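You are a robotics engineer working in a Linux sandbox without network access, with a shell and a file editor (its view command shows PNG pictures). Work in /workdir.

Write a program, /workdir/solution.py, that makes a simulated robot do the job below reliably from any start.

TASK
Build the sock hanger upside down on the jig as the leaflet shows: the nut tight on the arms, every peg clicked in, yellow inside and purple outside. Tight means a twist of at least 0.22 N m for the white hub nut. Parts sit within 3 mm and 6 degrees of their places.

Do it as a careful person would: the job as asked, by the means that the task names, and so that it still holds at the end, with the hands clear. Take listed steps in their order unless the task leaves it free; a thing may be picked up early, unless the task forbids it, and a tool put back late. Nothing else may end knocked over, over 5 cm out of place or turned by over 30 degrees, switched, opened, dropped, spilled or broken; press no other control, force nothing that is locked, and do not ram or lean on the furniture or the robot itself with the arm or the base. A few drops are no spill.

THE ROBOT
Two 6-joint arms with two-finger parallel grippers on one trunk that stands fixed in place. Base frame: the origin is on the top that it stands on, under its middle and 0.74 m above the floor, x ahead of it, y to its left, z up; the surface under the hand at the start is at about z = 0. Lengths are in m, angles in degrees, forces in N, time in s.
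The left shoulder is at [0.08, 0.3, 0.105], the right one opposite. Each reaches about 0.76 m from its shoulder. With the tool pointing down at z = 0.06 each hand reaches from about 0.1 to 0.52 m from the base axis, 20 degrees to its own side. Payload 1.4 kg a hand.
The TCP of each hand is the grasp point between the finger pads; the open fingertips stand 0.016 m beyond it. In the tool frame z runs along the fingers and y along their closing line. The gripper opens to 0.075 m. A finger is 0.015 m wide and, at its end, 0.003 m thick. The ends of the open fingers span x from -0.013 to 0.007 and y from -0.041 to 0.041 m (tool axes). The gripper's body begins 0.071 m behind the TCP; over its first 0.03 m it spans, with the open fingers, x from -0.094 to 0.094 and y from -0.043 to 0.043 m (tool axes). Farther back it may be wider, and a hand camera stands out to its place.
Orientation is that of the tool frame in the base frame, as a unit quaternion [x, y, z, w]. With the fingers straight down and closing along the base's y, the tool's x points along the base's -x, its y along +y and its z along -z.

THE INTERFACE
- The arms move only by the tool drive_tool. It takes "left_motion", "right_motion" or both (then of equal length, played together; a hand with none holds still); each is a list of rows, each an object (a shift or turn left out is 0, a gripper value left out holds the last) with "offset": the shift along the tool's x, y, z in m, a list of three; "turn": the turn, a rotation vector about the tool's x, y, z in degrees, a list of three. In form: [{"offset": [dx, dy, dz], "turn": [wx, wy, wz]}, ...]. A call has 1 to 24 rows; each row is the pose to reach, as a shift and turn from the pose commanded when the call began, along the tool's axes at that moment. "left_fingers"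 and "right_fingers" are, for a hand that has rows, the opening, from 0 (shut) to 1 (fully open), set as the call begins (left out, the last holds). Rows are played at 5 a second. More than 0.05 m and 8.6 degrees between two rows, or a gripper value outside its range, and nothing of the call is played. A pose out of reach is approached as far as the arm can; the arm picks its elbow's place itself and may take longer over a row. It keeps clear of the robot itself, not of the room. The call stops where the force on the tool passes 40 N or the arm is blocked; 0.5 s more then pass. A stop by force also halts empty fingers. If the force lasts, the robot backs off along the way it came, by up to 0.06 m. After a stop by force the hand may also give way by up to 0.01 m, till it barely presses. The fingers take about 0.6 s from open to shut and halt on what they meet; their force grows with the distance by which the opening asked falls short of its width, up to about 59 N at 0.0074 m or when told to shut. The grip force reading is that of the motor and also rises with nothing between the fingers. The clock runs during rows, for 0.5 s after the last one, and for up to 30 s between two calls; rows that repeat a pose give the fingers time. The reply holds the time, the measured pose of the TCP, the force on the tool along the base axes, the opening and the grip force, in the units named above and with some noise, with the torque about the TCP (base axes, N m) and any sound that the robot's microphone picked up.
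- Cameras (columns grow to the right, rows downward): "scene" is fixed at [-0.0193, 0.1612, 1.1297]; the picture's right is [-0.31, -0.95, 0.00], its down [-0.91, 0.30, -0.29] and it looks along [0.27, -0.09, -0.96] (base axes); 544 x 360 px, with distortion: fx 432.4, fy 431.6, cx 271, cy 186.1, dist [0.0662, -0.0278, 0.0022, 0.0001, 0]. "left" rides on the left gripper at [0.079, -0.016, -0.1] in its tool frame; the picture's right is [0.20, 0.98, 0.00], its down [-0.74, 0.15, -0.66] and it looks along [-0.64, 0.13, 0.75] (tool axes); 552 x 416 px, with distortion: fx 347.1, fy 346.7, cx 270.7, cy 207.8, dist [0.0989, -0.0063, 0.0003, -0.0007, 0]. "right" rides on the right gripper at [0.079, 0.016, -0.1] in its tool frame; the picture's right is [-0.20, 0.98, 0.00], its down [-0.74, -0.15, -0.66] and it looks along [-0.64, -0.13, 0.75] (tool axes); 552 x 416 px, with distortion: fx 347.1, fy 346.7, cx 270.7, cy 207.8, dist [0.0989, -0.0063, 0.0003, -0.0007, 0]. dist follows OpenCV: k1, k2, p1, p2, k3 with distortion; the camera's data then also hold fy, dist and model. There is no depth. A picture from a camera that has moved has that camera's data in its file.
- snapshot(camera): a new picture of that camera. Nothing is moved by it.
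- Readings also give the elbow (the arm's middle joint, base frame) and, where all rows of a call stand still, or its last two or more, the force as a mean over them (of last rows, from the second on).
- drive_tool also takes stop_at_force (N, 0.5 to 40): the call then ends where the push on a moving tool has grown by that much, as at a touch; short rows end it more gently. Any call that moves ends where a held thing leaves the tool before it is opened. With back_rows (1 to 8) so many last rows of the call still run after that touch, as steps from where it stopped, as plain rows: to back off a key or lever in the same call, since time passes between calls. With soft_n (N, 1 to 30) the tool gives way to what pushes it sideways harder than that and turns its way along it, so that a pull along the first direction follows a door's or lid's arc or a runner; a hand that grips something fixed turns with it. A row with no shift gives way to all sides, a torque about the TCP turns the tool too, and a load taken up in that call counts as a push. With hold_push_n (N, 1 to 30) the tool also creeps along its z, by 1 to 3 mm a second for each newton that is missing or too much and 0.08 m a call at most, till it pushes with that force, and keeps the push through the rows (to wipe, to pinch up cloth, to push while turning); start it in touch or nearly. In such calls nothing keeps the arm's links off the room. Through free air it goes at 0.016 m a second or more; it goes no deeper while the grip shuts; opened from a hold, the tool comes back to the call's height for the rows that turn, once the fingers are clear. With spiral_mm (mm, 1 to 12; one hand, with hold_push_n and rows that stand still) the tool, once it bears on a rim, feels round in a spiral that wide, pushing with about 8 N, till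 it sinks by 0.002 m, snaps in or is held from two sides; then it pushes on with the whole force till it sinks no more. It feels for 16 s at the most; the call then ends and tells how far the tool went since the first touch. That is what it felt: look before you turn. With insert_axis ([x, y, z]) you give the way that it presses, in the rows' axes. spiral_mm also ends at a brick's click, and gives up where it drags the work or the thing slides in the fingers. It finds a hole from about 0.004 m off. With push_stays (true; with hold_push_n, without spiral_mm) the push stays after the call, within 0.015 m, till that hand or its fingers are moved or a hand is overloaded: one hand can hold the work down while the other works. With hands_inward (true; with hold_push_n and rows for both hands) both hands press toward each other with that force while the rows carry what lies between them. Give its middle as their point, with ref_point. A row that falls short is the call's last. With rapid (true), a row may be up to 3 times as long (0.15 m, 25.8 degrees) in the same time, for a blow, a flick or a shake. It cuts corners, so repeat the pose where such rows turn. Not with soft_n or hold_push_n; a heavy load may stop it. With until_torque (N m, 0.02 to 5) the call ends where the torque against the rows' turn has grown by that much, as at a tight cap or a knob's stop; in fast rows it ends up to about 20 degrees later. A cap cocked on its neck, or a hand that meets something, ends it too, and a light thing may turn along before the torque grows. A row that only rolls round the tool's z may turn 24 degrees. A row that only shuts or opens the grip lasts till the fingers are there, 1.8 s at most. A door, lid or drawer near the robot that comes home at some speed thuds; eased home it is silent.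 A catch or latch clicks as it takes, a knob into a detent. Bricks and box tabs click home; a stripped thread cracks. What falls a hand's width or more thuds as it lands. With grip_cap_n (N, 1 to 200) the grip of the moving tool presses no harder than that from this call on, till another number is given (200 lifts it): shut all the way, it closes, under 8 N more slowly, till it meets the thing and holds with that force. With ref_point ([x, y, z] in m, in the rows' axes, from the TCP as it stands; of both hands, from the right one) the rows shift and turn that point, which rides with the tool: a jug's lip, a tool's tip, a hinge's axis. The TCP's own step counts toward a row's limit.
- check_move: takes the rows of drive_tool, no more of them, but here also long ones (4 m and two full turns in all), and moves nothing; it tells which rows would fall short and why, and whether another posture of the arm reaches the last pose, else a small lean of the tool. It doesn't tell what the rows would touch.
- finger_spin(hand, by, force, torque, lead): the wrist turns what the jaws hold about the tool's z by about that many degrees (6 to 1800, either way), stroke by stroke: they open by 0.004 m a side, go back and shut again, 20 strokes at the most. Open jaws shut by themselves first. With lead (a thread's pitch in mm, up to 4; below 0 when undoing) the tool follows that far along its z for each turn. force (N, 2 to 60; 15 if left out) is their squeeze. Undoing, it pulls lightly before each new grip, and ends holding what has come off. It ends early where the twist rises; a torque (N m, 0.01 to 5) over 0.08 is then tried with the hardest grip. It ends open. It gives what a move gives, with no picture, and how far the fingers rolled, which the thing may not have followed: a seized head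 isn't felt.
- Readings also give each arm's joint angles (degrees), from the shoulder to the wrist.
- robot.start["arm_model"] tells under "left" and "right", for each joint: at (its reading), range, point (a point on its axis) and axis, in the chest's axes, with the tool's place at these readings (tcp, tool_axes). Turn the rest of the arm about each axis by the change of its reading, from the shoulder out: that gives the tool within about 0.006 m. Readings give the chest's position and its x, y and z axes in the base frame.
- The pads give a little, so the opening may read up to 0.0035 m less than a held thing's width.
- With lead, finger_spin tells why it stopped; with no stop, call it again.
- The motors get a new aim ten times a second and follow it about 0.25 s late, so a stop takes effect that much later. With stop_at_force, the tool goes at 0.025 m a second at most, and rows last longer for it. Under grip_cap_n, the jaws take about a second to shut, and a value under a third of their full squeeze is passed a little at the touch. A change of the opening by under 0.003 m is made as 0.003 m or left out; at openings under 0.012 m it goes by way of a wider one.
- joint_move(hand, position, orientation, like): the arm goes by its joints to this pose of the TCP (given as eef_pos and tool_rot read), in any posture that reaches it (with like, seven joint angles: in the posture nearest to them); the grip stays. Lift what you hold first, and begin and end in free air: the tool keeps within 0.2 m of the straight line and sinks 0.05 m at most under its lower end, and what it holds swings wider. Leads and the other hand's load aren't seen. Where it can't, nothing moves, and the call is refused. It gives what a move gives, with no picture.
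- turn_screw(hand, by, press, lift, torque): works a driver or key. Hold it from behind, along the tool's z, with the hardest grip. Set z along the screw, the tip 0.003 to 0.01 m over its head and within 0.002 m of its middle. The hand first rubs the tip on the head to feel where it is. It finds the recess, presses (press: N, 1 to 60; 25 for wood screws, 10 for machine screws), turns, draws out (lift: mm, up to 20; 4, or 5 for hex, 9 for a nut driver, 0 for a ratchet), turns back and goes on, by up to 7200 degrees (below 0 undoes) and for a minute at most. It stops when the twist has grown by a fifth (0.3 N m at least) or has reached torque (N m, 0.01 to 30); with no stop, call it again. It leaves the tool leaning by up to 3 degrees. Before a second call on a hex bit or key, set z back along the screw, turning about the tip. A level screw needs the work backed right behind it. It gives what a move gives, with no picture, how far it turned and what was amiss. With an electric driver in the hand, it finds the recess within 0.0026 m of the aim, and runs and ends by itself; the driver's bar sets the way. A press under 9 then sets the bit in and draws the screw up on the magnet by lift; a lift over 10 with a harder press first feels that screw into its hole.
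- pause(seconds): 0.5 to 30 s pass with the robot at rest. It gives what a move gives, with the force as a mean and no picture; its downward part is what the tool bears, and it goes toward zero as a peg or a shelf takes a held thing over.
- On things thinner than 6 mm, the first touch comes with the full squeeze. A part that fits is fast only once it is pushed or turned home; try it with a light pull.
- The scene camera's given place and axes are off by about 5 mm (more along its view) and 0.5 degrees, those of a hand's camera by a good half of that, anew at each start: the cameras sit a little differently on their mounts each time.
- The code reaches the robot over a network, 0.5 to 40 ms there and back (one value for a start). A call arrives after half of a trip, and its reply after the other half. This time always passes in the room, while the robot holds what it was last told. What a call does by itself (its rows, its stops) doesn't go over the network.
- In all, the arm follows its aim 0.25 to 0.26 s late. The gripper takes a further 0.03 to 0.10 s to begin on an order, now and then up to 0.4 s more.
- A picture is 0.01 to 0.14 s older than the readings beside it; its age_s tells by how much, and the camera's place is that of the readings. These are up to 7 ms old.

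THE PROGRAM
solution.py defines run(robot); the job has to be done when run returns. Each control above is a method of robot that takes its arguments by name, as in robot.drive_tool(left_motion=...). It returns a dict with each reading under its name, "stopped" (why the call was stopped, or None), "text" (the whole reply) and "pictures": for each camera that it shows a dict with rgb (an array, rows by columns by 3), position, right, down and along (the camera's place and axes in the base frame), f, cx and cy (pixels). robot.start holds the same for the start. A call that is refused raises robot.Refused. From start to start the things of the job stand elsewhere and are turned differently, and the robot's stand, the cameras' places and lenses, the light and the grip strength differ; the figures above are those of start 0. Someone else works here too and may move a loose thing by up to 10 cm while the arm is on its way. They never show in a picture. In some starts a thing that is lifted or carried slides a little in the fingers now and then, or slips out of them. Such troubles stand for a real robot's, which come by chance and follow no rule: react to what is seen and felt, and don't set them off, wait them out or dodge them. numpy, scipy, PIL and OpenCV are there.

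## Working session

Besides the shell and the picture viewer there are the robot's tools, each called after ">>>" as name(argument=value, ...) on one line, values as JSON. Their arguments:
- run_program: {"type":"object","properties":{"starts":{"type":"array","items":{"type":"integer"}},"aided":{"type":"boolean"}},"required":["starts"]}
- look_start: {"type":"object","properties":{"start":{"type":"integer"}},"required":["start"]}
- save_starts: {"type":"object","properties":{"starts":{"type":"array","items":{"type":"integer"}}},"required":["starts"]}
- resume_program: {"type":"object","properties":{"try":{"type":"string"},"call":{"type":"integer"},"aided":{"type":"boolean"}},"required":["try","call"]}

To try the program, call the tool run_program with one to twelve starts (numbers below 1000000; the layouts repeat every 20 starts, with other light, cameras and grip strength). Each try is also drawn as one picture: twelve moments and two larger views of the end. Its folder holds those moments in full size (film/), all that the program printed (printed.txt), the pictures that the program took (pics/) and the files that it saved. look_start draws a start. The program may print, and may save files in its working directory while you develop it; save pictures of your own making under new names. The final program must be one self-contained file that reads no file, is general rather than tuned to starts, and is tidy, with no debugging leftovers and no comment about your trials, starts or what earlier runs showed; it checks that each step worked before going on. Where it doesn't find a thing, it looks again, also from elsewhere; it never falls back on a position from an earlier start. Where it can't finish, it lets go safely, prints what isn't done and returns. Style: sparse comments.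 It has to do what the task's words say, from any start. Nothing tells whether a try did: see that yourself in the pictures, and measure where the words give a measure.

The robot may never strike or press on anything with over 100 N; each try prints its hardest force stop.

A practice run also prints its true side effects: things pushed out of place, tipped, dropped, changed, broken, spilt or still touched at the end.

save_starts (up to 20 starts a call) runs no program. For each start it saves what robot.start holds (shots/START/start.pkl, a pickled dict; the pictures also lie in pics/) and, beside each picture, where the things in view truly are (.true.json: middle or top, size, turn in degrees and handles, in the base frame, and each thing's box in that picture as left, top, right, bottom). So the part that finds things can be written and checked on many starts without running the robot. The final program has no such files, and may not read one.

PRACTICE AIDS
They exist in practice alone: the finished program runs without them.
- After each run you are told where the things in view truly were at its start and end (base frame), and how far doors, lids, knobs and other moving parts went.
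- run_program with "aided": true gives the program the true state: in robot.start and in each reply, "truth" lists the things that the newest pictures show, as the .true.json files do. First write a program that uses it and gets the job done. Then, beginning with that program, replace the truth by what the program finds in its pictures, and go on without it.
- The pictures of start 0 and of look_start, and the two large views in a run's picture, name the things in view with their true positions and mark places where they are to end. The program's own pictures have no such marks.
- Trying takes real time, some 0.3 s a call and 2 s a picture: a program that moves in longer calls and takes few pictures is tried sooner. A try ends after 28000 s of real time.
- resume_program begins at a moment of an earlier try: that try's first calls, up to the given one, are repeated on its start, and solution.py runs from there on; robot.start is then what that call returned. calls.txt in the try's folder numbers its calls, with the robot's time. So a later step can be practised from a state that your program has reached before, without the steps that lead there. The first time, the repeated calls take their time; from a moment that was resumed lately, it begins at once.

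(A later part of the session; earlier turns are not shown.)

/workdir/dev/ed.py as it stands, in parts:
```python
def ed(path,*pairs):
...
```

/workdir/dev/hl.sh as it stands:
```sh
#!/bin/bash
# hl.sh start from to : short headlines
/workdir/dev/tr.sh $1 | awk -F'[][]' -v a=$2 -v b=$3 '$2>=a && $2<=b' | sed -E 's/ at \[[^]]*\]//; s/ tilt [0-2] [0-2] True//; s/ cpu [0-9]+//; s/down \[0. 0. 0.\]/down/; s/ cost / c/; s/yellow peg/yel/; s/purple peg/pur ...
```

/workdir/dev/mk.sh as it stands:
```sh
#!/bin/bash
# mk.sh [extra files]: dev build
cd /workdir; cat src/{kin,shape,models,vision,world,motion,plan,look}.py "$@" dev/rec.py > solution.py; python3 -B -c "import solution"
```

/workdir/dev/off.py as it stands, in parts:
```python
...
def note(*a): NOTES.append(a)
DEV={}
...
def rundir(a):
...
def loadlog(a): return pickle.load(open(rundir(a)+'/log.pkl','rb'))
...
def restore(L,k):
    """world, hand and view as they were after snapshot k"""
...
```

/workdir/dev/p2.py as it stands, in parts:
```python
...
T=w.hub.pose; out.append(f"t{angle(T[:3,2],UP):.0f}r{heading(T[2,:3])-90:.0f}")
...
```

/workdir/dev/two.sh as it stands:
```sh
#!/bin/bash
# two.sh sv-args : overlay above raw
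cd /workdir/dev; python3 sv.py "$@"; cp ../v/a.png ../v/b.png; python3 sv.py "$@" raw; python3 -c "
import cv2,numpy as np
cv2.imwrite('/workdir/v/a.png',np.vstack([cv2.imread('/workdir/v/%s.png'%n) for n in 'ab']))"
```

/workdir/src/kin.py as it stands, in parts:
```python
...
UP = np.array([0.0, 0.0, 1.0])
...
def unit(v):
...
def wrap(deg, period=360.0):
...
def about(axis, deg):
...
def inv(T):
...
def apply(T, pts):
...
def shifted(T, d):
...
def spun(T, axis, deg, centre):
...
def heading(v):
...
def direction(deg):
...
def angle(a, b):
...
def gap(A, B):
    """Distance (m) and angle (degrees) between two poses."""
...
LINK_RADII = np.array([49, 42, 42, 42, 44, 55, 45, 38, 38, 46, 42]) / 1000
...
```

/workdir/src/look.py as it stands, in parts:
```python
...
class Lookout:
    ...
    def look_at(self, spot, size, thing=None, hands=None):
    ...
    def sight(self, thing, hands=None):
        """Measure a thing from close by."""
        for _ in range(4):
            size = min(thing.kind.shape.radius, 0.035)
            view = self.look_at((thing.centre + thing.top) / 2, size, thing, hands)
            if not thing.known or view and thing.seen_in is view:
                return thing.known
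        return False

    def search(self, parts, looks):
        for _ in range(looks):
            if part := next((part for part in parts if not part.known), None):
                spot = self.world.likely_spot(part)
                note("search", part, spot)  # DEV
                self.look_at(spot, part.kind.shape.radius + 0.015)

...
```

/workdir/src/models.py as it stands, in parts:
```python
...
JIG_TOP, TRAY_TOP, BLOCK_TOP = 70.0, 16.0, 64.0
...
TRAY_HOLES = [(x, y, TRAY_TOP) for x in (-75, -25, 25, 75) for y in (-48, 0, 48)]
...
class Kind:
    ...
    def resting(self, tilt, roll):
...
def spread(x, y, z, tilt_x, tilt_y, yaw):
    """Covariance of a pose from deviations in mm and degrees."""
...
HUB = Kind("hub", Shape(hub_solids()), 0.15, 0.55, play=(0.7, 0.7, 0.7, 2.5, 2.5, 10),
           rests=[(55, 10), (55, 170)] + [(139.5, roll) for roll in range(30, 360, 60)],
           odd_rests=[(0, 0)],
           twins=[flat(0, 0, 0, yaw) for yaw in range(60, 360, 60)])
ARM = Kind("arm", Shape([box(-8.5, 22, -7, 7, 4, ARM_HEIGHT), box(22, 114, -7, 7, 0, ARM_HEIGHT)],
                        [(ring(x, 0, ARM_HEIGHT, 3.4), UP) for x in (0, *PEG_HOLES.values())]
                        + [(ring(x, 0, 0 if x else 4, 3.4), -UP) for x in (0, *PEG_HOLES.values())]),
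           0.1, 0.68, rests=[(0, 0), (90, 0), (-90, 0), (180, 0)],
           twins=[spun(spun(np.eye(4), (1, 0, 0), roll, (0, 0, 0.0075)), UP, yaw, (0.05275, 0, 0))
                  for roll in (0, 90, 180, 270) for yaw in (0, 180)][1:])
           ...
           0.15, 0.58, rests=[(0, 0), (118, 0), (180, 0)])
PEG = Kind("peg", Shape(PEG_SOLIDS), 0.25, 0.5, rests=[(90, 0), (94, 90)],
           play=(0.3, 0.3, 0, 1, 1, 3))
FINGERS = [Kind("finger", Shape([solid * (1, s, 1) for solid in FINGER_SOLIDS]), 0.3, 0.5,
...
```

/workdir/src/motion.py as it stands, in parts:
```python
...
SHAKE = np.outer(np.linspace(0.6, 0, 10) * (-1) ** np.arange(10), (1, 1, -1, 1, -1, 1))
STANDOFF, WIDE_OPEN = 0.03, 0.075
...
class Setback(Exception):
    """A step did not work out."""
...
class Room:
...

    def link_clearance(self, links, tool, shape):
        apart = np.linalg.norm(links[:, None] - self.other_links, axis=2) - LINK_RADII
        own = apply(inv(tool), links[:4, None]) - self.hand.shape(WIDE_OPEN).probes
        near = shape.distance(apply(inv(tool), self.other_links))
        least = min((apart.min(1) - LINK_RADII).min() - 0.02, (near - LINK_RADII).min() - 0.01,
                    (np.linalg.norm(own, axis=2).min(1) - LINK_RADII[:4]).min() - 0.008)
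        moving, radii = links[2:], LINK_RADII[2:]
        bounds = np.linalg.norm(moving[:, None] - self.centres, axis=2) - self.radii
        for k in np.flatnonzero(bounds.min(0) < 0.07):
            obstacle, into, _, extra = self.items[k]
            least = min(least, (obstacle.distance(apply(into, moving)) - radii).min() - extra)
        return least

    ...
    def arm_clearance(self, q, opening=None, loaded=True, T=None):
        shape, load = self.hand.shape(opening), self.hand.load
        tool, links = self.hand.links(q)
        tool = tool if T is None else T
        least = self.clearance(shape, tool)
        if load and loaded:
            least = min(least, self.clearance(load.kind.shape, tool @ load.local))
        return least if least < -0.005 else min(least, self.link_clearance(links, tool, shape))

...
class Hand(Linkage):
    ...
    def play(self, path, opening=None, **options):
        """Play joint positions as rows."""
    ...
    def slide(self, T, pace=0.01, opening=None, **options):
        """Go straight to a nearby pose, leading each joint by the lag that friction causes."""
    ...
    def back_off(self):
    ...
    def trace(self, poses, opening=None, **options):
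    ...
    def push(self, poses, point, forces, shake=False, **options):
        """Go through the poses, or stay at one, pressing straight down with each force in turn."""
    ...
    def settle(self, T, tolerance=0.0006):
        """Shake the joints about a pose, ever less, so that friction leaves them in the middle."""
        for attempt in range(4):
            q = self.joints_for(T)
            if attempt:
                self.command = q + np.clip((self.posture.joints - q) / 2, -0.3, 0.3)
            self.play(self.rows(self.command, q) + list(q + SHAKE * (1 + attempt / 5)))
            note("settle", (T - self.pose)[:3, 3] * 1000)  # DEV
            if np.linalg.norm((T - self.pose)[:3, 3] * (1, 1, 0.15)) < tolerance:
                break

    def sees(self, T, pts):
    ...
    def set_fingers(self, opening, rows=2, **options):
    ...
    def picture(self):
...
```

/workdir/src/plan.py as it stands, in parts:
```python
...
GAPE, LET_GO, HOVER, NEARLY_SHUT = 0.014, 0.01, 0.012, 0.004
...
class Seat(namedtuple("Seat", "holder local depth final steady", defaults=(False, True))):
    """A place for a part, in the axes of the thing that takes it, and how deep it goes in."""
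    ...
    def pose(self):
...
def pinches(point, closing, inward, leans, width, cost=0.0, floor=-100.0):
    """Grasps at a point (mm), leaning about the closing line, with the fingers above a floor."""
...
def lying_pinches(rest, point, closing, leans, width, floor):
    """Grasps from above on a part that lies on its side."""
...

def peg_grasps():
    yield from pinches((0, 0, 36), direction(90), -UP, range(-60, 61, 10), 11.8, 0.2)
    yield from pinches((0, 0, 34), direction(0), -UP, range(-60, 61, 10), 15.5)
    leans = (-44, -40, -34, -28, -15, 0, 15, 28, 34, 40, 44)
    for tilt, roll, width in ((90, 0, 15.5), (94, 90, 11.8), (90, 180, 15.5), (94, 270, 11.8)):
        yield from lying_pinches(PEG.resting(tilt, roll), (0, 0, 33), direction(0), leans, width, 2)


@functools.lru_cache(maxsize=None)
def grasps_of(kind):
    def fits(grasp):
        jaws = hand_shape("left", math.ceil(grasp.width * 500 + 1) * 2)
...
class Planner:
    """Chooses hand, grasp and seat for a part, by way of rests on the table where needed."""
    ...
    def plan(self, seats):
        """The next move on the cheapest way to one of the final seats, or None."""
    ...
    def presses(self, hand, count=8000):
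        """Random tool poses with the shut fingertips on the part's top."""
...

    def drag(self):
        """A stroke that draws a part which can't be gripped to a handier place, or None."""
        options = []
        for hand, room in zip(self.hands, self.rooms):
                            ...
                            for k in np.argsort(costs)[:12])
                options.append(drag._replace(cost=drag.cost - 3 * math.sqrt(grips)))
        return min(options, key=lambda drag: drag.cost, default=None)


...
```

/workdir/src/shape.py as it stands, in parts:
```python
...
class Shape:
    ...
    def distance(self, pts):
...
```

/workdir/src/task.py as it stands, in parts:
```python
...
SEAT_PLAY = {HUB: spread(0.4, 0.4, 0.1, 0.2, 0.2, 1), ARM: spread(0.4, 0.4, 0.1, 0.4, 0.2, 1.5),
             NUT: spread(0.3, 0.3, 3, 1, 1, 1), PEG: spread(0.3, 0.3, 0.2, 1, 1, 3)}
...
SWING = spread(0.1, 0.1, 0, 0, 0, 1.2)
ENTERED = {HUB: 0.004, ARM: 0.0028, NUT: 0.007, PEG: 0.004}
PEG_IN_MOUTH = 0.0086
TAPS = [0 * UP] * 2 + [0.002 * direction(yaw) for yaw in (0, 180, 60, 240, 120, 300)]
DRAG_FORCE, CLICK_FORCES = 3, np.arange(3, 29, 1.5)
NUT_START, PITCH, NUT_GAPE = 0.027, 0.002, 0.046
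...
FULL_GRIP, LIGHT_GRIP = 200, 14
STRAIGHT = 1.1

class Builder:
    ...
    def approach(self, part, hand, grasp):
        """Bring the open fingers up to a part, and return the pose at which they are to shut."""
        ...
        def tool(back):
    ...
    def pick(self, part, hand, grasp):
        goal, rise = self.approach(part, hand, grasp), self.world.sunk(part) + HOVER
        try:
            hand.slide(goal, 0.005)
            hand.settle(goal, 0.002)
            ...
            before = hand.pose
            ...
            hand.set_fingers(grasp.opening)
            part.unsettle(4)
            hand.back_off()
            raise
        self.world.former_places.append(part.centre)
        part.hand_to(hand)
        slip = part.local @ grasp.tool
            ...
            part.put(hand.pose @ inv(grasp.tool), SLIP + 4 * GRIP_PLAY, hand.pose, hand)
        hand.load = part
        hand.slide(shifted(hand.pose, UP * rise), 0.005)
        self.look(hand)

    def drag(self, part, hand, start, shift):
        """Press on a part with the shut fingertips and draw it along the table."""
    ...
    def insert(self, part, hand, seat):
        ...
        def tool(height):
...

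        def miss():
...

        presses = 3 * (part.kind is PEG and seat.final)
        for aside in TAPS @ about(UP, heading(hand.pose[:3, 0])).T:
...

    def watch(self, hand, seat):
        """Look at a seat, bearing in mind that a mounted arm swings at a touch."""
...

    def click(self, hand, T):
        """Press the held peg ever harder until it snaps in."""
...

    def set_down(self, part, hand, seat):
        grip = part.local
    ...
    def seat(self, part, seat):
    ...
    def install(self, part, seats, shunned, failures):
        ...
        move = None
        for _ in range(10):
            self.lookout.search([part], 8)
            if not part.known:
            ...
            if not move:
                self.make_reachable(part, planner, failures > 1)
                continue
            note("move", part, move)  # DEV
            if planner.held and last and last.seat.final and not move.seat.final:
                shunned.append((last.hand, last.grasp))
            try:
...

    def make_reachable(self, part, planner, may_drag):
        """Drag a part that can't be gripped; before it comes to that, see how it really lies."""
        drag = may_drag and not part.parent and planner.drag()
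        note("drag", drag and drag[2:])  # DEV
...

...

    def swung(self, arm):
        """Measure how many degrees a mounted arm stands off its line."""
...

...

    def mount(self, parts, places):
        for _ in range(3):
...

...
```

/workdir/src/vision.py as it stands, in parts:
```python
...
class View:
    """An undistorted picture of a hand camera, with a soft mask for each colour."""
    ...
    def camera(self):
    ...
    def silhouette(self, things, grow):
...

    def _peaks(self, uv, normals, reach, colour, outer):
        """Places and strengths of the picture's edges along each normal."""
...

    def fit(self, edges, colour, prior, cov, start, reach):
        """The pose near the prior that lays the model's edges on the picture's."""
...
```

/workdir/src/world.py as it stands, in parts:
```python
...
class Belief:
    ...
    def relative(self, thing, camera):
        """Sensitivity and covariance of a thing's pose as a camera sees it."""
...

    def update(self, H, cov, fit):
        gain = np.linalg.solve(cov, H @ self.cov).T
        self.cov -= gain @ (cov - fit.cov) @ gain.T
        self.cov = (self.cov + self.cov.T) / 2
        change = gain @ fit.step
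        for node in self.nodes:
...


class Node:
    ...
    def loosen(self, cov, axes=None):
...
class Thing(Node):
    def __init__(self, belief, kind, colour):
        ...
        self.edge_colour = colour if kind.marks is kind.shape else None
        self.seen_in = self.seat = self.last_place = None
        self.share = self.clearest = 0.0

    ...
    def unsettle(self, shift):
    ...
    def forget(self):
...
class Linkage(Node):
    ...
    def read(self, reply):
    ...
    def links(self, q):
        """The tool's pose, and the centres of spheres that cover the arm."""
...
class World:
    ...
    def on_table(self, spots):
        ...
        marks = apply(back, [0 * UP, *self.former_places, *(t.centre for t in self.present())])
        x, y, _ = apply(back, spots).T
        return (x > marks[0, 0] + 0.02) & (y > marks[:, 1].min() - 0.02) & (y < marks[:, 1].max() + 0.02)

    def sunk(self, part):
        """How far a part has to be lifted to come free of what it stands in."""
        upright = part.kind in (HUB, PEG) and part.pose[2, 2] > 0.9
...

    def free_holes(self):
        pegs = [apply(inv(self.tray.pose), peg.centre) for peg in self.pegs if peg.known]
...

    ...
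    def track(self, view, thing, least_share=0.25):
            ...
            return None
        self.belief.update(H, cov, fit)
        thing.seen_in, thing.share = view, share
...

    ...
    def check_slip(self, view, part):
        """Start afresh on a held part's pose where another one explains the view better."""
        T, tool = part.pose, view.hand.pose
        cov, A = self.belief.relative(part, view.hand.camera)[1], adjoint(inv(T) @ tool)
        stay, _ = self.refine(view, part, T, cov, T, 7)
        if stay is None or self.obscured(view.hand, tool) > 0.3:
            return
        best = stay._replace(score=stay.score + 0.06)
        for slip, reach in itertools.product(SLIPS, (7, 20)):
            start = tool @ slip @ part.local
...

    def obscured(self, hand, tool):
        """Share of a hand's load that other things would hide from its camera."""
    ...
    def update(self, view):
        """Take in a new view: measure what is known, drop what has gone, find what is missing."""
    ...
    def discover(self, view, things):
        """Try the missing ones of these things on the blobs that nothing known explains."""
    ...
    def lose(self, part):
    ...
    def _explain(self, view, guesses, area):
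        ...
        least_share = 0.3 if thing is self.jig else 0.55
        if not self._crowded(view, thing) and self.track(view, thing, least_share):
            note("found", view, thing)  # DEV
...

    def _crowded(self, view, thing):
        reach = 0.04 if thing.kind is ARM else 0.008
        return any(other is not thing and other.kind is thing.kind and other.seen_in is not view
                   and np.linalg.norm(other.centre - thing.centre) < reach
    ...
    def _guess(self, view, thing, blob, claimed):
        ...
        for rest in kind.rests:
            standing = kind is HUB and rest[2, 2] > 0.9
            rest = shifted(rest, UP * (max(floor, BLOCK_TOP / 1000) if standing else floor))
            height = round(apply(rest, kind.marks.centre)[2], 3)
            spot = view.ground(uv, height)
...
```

```bash
cd /workdir/dev; cat > e1.py <<'E'
from ed import ed
ed('motion',("    def link_clearance(self, links, tool, shape):","        least = min((apart"),
'''    def link_clearance(self, links, tool):
        shape = self.hand.shape(WIDE_OPEN)
        apart = np.linalg.norm(links[:, None] - self.other_links, axis=2) - LINK_RADII
        own = apply(inv(tool), links[:4, None]) - shape.probes
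        near = shape.distance(apply(inv(tool), self.other_links))
''',"(near - LINK_RADII).min() - 0.01,","(near - LINK_RADII).min() - 0.02,","self.link_clearance(links, tool, shape)","self.link_clearance(links, tool)")
ed('vision',"    def _peaks(",'''    def repeats(self, earlier, part):
        """Whether a held part shows just where it did in an earlier view."""
        region, ridges = self.silhouette([part], 2) & ~self.silhouette(self.hand.parts, 1), []
        for view in (self, earlier):
            slope = np.linalg.norm(cv2.Sobel(np.log(view.image + 10), -1, 0, 1), axis=2) ** 0.5
            ridges.append((slope - cv2.blur(slope, (1, 7)))[region])
        return np.dot(*ridges) > 0.25 * np.linalg.norm(ridges, axis=1).prod()

    def _peaks(''')
ed('models',"rests=[(90, 0), (94, 90)],\n           play=(0.3, 0.3, 0, 1, 1, 3))","rests=[(90, 0), (94, 90)], odd_rests=[(0, 0)],\n           play=(0.3, 0.3, 0, 1, 1, 3))")
ed('world',"    def update(self, H, cov, fit):","    def update(self, H, cov, step, narrowed):","(cov - fit.cov)","(cov - narrowed)","gain @ fit.step","gain @ step",
"self.belief.update(H, cov, fit)","self.belief.update(H, cov, fit.step, fit.cov)",
"self.seen_in = self.seat = self.last_place = None","self.seen_in = self.held_in = self.seat = self.last_place = None",
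"""        T, tool = part.pose, view.hand.pose
        cov, A =""","""        T, tool = part.pose, view.hand.pose
        earlier, part.held_in = part.held_in, view
        if earlier and view.repeats(earlier, part):
            return
        note("changed", bool(earlier))  # DEV
        cov, A =""",
"""        if stay is None or self.obscured(view.hand, tool) > 0.3:
            return
""","""        if stay is None or self.obscured(view.hand, tool) > 0.3:
            part.held_in = earlier
            return
""",
"    def obscured(",'''    def touch(self, part, holder, rise):
        """A held part was felt to be higher than thought: it lies nearer to the camera."""
        eye = apply(inv(part.pose), part.parent.camera.pose[:3, 3])
        doubt = np.r_[0.005 * unit(eye), 0, 0, 0]
        part.loosen(np.outer(doubt, doubt) + spread(0, 0, 0, 1, 1, 0))
        H, cov = self.belief.relative(part, holder)
        gain = cov[2] / (cov[2, 2] + 0.0002 ** 2)
        self.belief.update(H, cov, gain * rise, cov - np.outer(gain, cov[2]))
        note("touch", rise)  # DEV

    def obscured(''',
("            standing = kind is HUB and rest[2, 2] > 0.9","            height = round("),
'''            standing = kind in (HUB, PEG) and rest[2, 2] > 0.9
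            holder = max(floor, BLOCK_TOP / 1000) if kind is HUB else TRAY_TOP / 1000
            rest = shifted(rest, UP * (holder if standing else floor))
''',
"""                continue
            if height not in patches:""","""                continue
            if standing and kind is PEG and self.off_hole(spot) > 0.012:
                continue
            if height not in patches:""",
"    def free_holes(self):",'''    def off_hole(self, spot):
        holes = apply(self.tray.pose, np.divide(TRAY_HOLES, 1000))
        return np.linalg.norm((holes - spot)[:, :2], axis=1).min()

    def free_holes(self):''',
"""        reach = 0.04 if thing.kind is ARM else 0.008
""","""        if thing.kind is PEG and self.sunk(thing) and self.off_hole(thing.centre) > 0.005:
            return True
        reach = 0.04 if thing.kind is ARM else 0.008
""","not self._crowded(view, thing)","not self._unlikely(view, thing)","def _crowded(","def _unlikely(",
("        x, y, _ = apply(back, spots).T\n        return (x > marks","\n    def sunk"),
"""        x, y, _ = apply(back, spots).T
        return (x > marks[0, 0] + 0.02) & (abs(y - y.clip(*np.sort(marks[:, 1])[[0, -1]])) < 0.02)
""")
ed('look',("        for _ in range(4):\n            size =","\n    def search"),
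'''        for attempt in range(4):
            size = min(thing.kind.shape.radius, 0.035)
            view = self.look_at((thing.centre + thing.top) / 2, size, thing, hands)
            if not thing.known or view and thing.seen_in is view:
                return thing.known
            if attempt or not view:
                hands = None
        return False
''')
ed('plan',("def peg_grasps():","\n\n@functools"),'''def peg_grasps():
    grasps = [*pinches((0, 0, 36), direction(90), -UP, range(-60, 61, 10), 11.8, 0.2),
              *pinches((0, 0, 34), direction(0), -UP, range(-60, 61, 10), 15.5)]
    leans = (-44, -40, -34, -28, -15, 0, 15, 28, 34, 40, 44)
    for tilt, roll, width in ((90, 0, 15.5), (94, 90, 11.8), (90, 180, 15.5), (94, 270, 11.8)):
        grasps += lying_pinches(PEG.resting(tilt, roll), (0, 0, 33), direction(0), leans, width, 2)
    for grasp in grasps:
        seen_end_on = grasp.tool[2, 0] > 0.2
        yield grasp._replace(cost=grasp.cost + 1.5 * seen_end_on)
''',"    def drag(self):","    def drag(self, least_length):",
"                options.append(drag._replace(cost=drag.cost - 3 * math.sqrt(grips)))",
"""                if grips or np.linalg.norm(drag.shift) > least_length:
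                    options.append(drag._replace(cost=drag.cost - 3 * math.sqrt(grips)))""")
ed('task',"PEG: 0.004}","PEG: 0.0025}","PEG_IN_MOUTH = 0.0086","MOUTH = 0.003, 0.0086  # how high a peg stands that is in its hole but not clicked in",
"np.arange(3, 29, 1.5)","np.arange(3, 38, 1.5).reshape(-1, 3)","STRAIGHT = 1.1","STRAIGHT, HUB_PLAY = 1.3, 1.4",
"""            part.unsettle(4)
            hand.back_off()
""","""            part.unsettle(4)
            hand.back_off()
            if width < 0.002:
                self.world.lose(part)
""",
"""self.world.sunk(part) + HOVER
        try:""","""self.world.sunk(part) + HOVER
        width = grasp.opening
        try:""",
"""        hand.load = part
""","""        hand.load = part
        part.held_in = hand.picture() if part.kind is PEG and grasp.entry is grasp.tool else None
""",
("        presses = 3 * (part.kind","    def watch("),'''        clicks, presses, last = part.kind is PEG and seat.final, [6, 8, 8], np.inf
        hand.sounds = ""
        for aside in TAPS @ about(UP, heading(hand.pose[:3, 0])).T:
            hand.slide(tool(seat.depth + 0.005), 0.005)
            self.watch(hand, seat)
            hand.settle(tool(seat.depth + 0.004), 0.0006 if seat.depth else 0.002)
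            for aim in np.arange(miss()[2] - 0.015, -0.015, -0.015).clip(0):
                hand.slide(tool(aim), 0.003)
                if miss()[2] > aim + 0.005:
                    break
            if not seat.depth:
                return True
            hand.push(tool(max(miss()[2] - 0.005, 0)), part.pose[:3, 3],
                      [2.5] * (len(SHAKE) - 2) + [1, 1], shake=True)
            self.watch(hand, seat)
            note("down", aside * 1000, miss() * 1000)  # DEV
            height = miss()[2]
            on_rim = height > seat.depth or abs(height - last) < 0.0004
            if clicks and MOUTH[0] < height < MOUTH[1] and math.hypot(*miss()[:2]) < 0.004:
                self.click(hand, shifted(tool(0), (miss() - aside) * (1, 1, 0)), presses.pop(0))
                on_rim = True
            if "snap" in hand.sounds if clicks else height < ENTERED[part.kind]:
                return True
            if part.kind is PEG and on_rim and 0.001 < abs(seat.depth - miss()[2]) < 0.009:
                self.world.touch(part, seat.holder, seat.depth - miss()[2])
            if not presses or height < -0.003:
                break
            last = miss()[2]
            hand.slide(shifted(hand.pose, UP * max(seat.depth + 0.004 - last, 0.003)), 0.005)
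        return False

''',
("    def click(self, hand, T):","    def set_down("),'''    def click(self, hand, T, stages):
        """Press the held peg ever harder until it snaps in."""
        peg = hand.load
        with contextlib.suppress(Setback):
            for forces in CLICK_FORCES[:stages]:
                hand.push(T, peg.pose[:3, 3], forces)
                if "snap" in hand.sounds or hand.reply[f"{hand.side}_ft_force"][2] > 32:
                    break
            top = forces[-1]
            hand.push(T, peg.pose[:3, 3], [top + 1, *np.linspace(top + 2, 1, 7), 1])
        note("click", forces[-1], hand.sounds.count("snap"))  # DEV

''',
"self.make_reachable(part, planner, failures > 1)","self.make_reachable(part, planner, failures)",
"def make_reachable(self, part, planner, may_drag):","def make_reachable(self, part, planner, failures):",
"drag = may_drag and not part.parent and planner.drag()","drag = failures > 1 and not part.parent and planner.drag(0.05 * (failures < 4))",
"        for _ in range(10):\n            self.lookout.search([part], 8)","        for _ in range(14):\n            self.lookout.search([part], 8)",
("    def swung(self, arm):","    def mount("),'''    def skew(self, part):
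        """How many degrees the hub stands off its slot, or an arm off its line."""
        return wrap(heading(part.local[:3, 0]), 60)

    def gauge(self, arm):
        self.world.hub.loosen(SEAT_PLAY[HUB] / 10)
        arm.loosen(SWING)
        self.sight(arm)
        note("swung", self.skew(arm), self.skew(self.world.hub))  # DEV

    def steer(self, peg, hub_skew, arm_skew):
        """Take an outer peg and swing it until the hub and its arm stand at these angles."""
        hub, arm = self.world.hub, peg.parent
        move = Planner(self.hands, peg).plan([Seat(peg, np.eye(4), 0.0, True)])
        if move is None:
            raise Setback("an outer peg can't be reached")
        hand, grasp = move.hand, move.grasp
        aim = self.approach(peg, hand, grasp)
        goal = spun(aim, UP, arm_skew - self.skew(arm), arm.pose[:3, 3])
        goal = spun(goal, UP, hub_skew - self.skew(hub), hub.pose[:3, 3])
        way = arm.pose[:3, 1] * np.sign(arm.pose[:3, 1] @ (goal - aim)[:3, 3])
        try:
            hand.slide(aim, 0.005)
            hand.settle(aim, 0.001)
            hand.set_fingers(0.0, rows=4, grip_cap_n=LIGHT_GRIP)
            for _ in range(8):
                left = way @ (goal - hand.pose)[:3, 3]
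                if left < 0.0002:
                    break
                aim = pose(goal[:3, :3], aim[:3, 3] + way * np.clip(left, 0.001, 0.0025))
                hand.trace([aim])
            hand.slide(hand.pose)
        finally:
            hub.loosen(SEAT_PLAY[HUB])
            hand.set_fingers(grasp.opening)
            hand.back_off()

    def align(self):
        """Swing each arm into line, and last of all the hub to the middle of its slot's play."""
        outer = self.world.pegs[6:]
        for peg in outer:
            for attempt in range(4):
                self.gauge(peg.parent)
                skew = self.skew(peg.parent)
                if abs(skew) < STRAIGHT + 0.2 * attempt:
                    break
                with contextlib.suppress(Setback):
                    self.steer(peg, -np.sign(skew) * HUB_PLAY, -0.2 * attempt * skew)
        for peg in outer[:3]:
            self.gauge(peg.parent)
            if abs(self.skew(self.world.hub)) < HUB_PLAY / 2:
                break
            with contextlib.suppress(Setback):
                self.steer(peg, 0.0, self.skew(peg.parent))

''')
E
python3 e1.py
cd ..; dev/mk.sh src/task.py; cd dev; ./par.sh p2.py 5 6 9 0; cat > t1.py <<'E'
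from off import *
# rediscovery of pegs: forget the pegs in view, then discover
import re
for a in ('025:20','025:21'):
  L=loadlog(a); tr=open(rundir(a)+'/trace.txt').read()
  for g in re.findall(r'^\[(\d+)\] gripped \w+ peg',tr,re.M)[1::2]:
    k=[i for i in range(int(g)) if 'state' in L[i]][-2]; w,h,v=restore(L,k)
    p=min((p for p in w.pegs if p.known),key=lambda p:np.linalg.norm((p.centre-apply(h.pose,np.array([0,0,.04])))[:2])); T=p.pose; p.forget(); t=time.time(); w.discover(v,[p])
    print(k,round(angle(T[:3,2],UP)),p.known and (round(angle(p.pose[:3,2],UP)),round(gap(p.pose,T)[0]*1e3),round(wrap(heading(p.pose[:3,0])-heading(T[:3,0]),180))),end='|')
  print()
E
python3 t1.py
```

```text
0 5s t54r-169 hub r3 | arms l4 l2 l1 l1 l2 l3 | nut l4S | r2 r3 r2 l2 r2 l4 | r2 l3 r1 r2 l4 r1
5 9s t0r-37 hub r2 | arms l10+S l2 l6+ l2 l3 l2 | nut r2 | r2 l2 r2 r6+ l2 r6 | r2 l2 r5+ r2 l2 r8+S
6 6s t139r-30 hub l18+ | arms l2 NONE[0.77 0.27] l2 l2 l4 NONE[0.68 0.3 ] | nut l2 | l2 l2 r6+ l1 l1 l1 | l3 l3 r6+ l1 l1 r5
9 8s t140r90 hub r19+ | arms NONE[0.78 0.35] l15+S l4 l2 NONE[0.72 0.23] l3 | nut l2 | l2 l2 r6+ l1 l1 l1 | l3 l3 r6+ l1 l1 l2
563 0 (0, 0, 1)|639 0 False|705 0 (0, 0, -1)|767 0 (97, 219, 0)|826 0 (93, 15, -49)|869 0 (93, 62, -28)|918 0 (0, 0, 0)|979 0 (1, 1, -1)|1097 90 (90, 0, 0)|1160 4 (93, 19, -11)|1189 4 (93, 19, -6)|1221 4 (93, 18, -26)|1243 4 (93, 17, -9)|
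608 0 (1, 1, 3)|668 0 (0, 0, -1)|724 0 (0, 0, 0)|786 0 (0, 0, -1)|848 0 (0, 0, 0)|904 0 (0, 0, -1)|
```

```bash
cd /workdir && ls && wc -l src/*.py solution.py && cat dev/rec.py && cat dev/mk.sh
```

```text
dev
pics
runs
shots
solution.py
src
start0
v
worlds
   184 src/kin.py
   115 src/look.py
    90 src/models.py
   340 src/motion.py
   325 src/plan.py
   132 src/shape.py
   495 src/task.py
   193 src/vision.py
   689 src/world.py
  2641 solution.py
  5204 total


# ---- DEV recorder
import pickle, time, sys, traceback, zlib
np.set_printoptions(precision=2, suppress=True, linewidth=200)
LOG = []; TXT = []; DEV = {}
def say(*a):
    TXT.append(f"[{len(LOG)-1}] " + ' '.join(str(x) if not isinstance(x, float) else f'{x:.4g}' for x in a))
def note(kind, *a):
    if kind == 'fit':
        v, t, fit, share, doubt, x = a
        DEV.setdefault('fits', []).append(f"{str(t)[:3]}{'*' if t is getattr(v.hand,'load',0) else ''} {fit.score*100:.0f} s{share*100:.0f} r{doubt:.0f} x{x:.0f}")
    elif kind == 'play':
        h, trouble = a; r = h.reply; s = h.side
        LOG[-1]['cmd'] = h.command; LOG[-1]['q'] = h.posture.joints
        extra = {k: v for k, v in r.items() if not k.startswith(('left_', 'right_', 'chest')) and 'joints allow' not in k and k not in ('clock', 'text', 'pictures', 'stopped', 'truth')}
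        say('  ', s[0], r['clock'], 'tcp', h.pose[:3, 3] * 1e3, 'lag', (forward(s, h.command)[:3, 3] - r[s + '_eef_pos']) * 1e3, 'F', r.get(s + '_mean force', r[s + '_ft_force']), 'M', r[s + '_moment'], 'w', r[s + '_gripper_width'], r[s + '_grip_force'], trouble or '', extra or '')
    elif kind == 'look':
        v = a[0]; w = v.hand.world; b = inv(v.camera)
        LOG[-1]['state'] = dict(cam=v.camera, tool=v.hand.pose, opening=v.posture.opening, things={k: t.pose for k, t in enumerate(w.things) if t.known}, hands=[(h.errors.copy(), h.parent.local, h.camera.local) for h in sorted((v.hand, v.hand.other), key=lambda h: h.side)])
        f = DEV.pop('fits', []); pg = [x for x in f if x[:4] in ('yel ', 'pur ')]; ok = [x for x in pg if int(x.split()[1]) > 60 and int(x.split('x')[-1]) < 20]
        say('  look', '|'.join(x for x in f if x not in ok)[-420:], f'+{len(ok)}pegs')
    elif kind == 'move':
        dump(); p, m = a; say('PUT ' if m.hand.load else 'PICK', p, p.centre, m.hand.side, 'cost', float(m.cost), 'w', m.grasp.width, 'at', apply(m.grasp.tool, PAD) * 1e3, 'lean', round(angle((p.pose @ m.grasp.tool)[:3, 2], -UP)), round(angle((m.seat.pose @ m.grasp.tool)[:3, 2], -UP)), 'to', m.seat.pose[:3, 3], 'tilt', round(angle(p.pose[:3, 2], UP)), round(angle(m.seat.pose[:3, 2], UP)), m.seat.final, 'cpu', round(time.process_time()))
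    elif kind == 'drag':
        dump(); say('DRAG', *a)
    elif kind == 'mark':
        dump(); say('MARK')
    elif kind == 'settle':
        TXT[-1] += f' settle {a[0]}'
    elif kind == 'setback':
        dump(); say('SETBACK', a[0], [f.name for f in traceback.extract_tb(a[0].__traceback__)][1:])
    elif kind == 'found':
        say('  found', a[1], a[1].centre)
    else:
        say(kind, *a)
ATTRS = 'local errors posture command exact clearest share last_place'.split()
def dump():
    b = DEV['builder']; w = b.world; N = w.belief.nodes; ix = lambda n: None if n is None else N.index(n)
    LOG[-1]['dump'] = zlib.compress(pickle.dumps(dict(cov=w.belief.cov, former=w.former_places, tight=b.tight, seats={ix(p): (ix(p.seat.holder), *p.seat[1:]) for p in w.parts if p.seat}, traces={k: np.float16(v) for k, v in w.traces.items()}, nodes=[({a: tuple(getattr(n, a)) if a == 'posture' else getattr(n, a) for a in ATTRS if hasattr(n, a)}, ix(n.parent), ix(getattr(n, 'load', None))) for n in N])))
def undump(b, blob):
    D = pickle.loads(zlib.decompress(blob)); w = b.world; N = w.belief.nodes; w.former_places = D['former']; w.traces = {k: np.float64(v) for k, v in D['traces'].items()}
    for n, (A, p, l) in zip(N, D['nodes']):
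        for a, v in A.items(): setattr(n, a, Posture(*v) if a == 'posture' else v)
        n.parent = None if p is None else N[p]
        if l is not None: n.load = N[l]
    for h in b.hands: h.take(h.posture)
    b.tight = D.get('tight')
    for k, s in D.get('seats', {}).items(): N[k].seat = Seat(N[s[0]], *s[1:])
    w.belief.cov = D['cov']
RESUME = None
CAP = 3000
if RESUME:
    Lookout.survey = lambda s: undump(DEV['builder'], __import__('base64').b64decode(RESUME[min(RESUME, key=lambda c: abs(c - LOG[0]['r']['clock']))])); Lookout.calibrate = lambda s: None
class Rec:
    def __init__(s, robot):
        s.robot = robot; s.start = robot.pause(seconds=.5) if RESUME else robot.start; s.Refused = robot.Refused
        LOG.append(dict(call='start', r=s.pack(s.start)))
    def pack(s, r):
        r = dict(r); r['pictures'] = {k: dict(p, rgb=cv2.imencode('.png', p['rgb'])[1]) for k, p in (r.get('pictures') or {}).items()}
        return r
    def __getattr__(s, name):
        def f(**kw):
            try: r = getattr(s.robot, name)(**kw)
            except s.Refused as e:
                LOG.append(dict(call=name, kw=kw, refused=str(e))); say('REFUSED', e); raise
            LOG.append(dict(call=name, kw=kw, r=s.pack(r)))
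            if r.get('clock', 0) > LOG[0]['r']['clock'] + CAP or time.process_time() > 600: raise KeyboardInterrupt('dev cap')
            if len(LOG) % 20 == 0: open('trace.txt', 'w').write('\n'.join(TXT) + '\n')
            return r
        return f
_run = run
def run(robot):
    t0 = time.process_time()
    try: _run(Rec(robot))
    except BaseException as e: say(traceback.format_exc()); print('EXC', repr(e), [f.name for f in traceback.extract_tb(e.__traceback__)][-3:])
    print('cpu', round(time.process_time() - t0))
    pickle.dump(LOG, open('log.pkl', 'wb')); open('trace.txt', 'w').write('\n'.join(TXT) + '\n')
#!/bin/bash
# mk.sh [extra files]: dev build
cd /workdir; cat src/{kin,shape,models,vision,world,motion,plan,look}.py "$@" dev/rec.py > solution.py; python3 -B -c "import solution"
```

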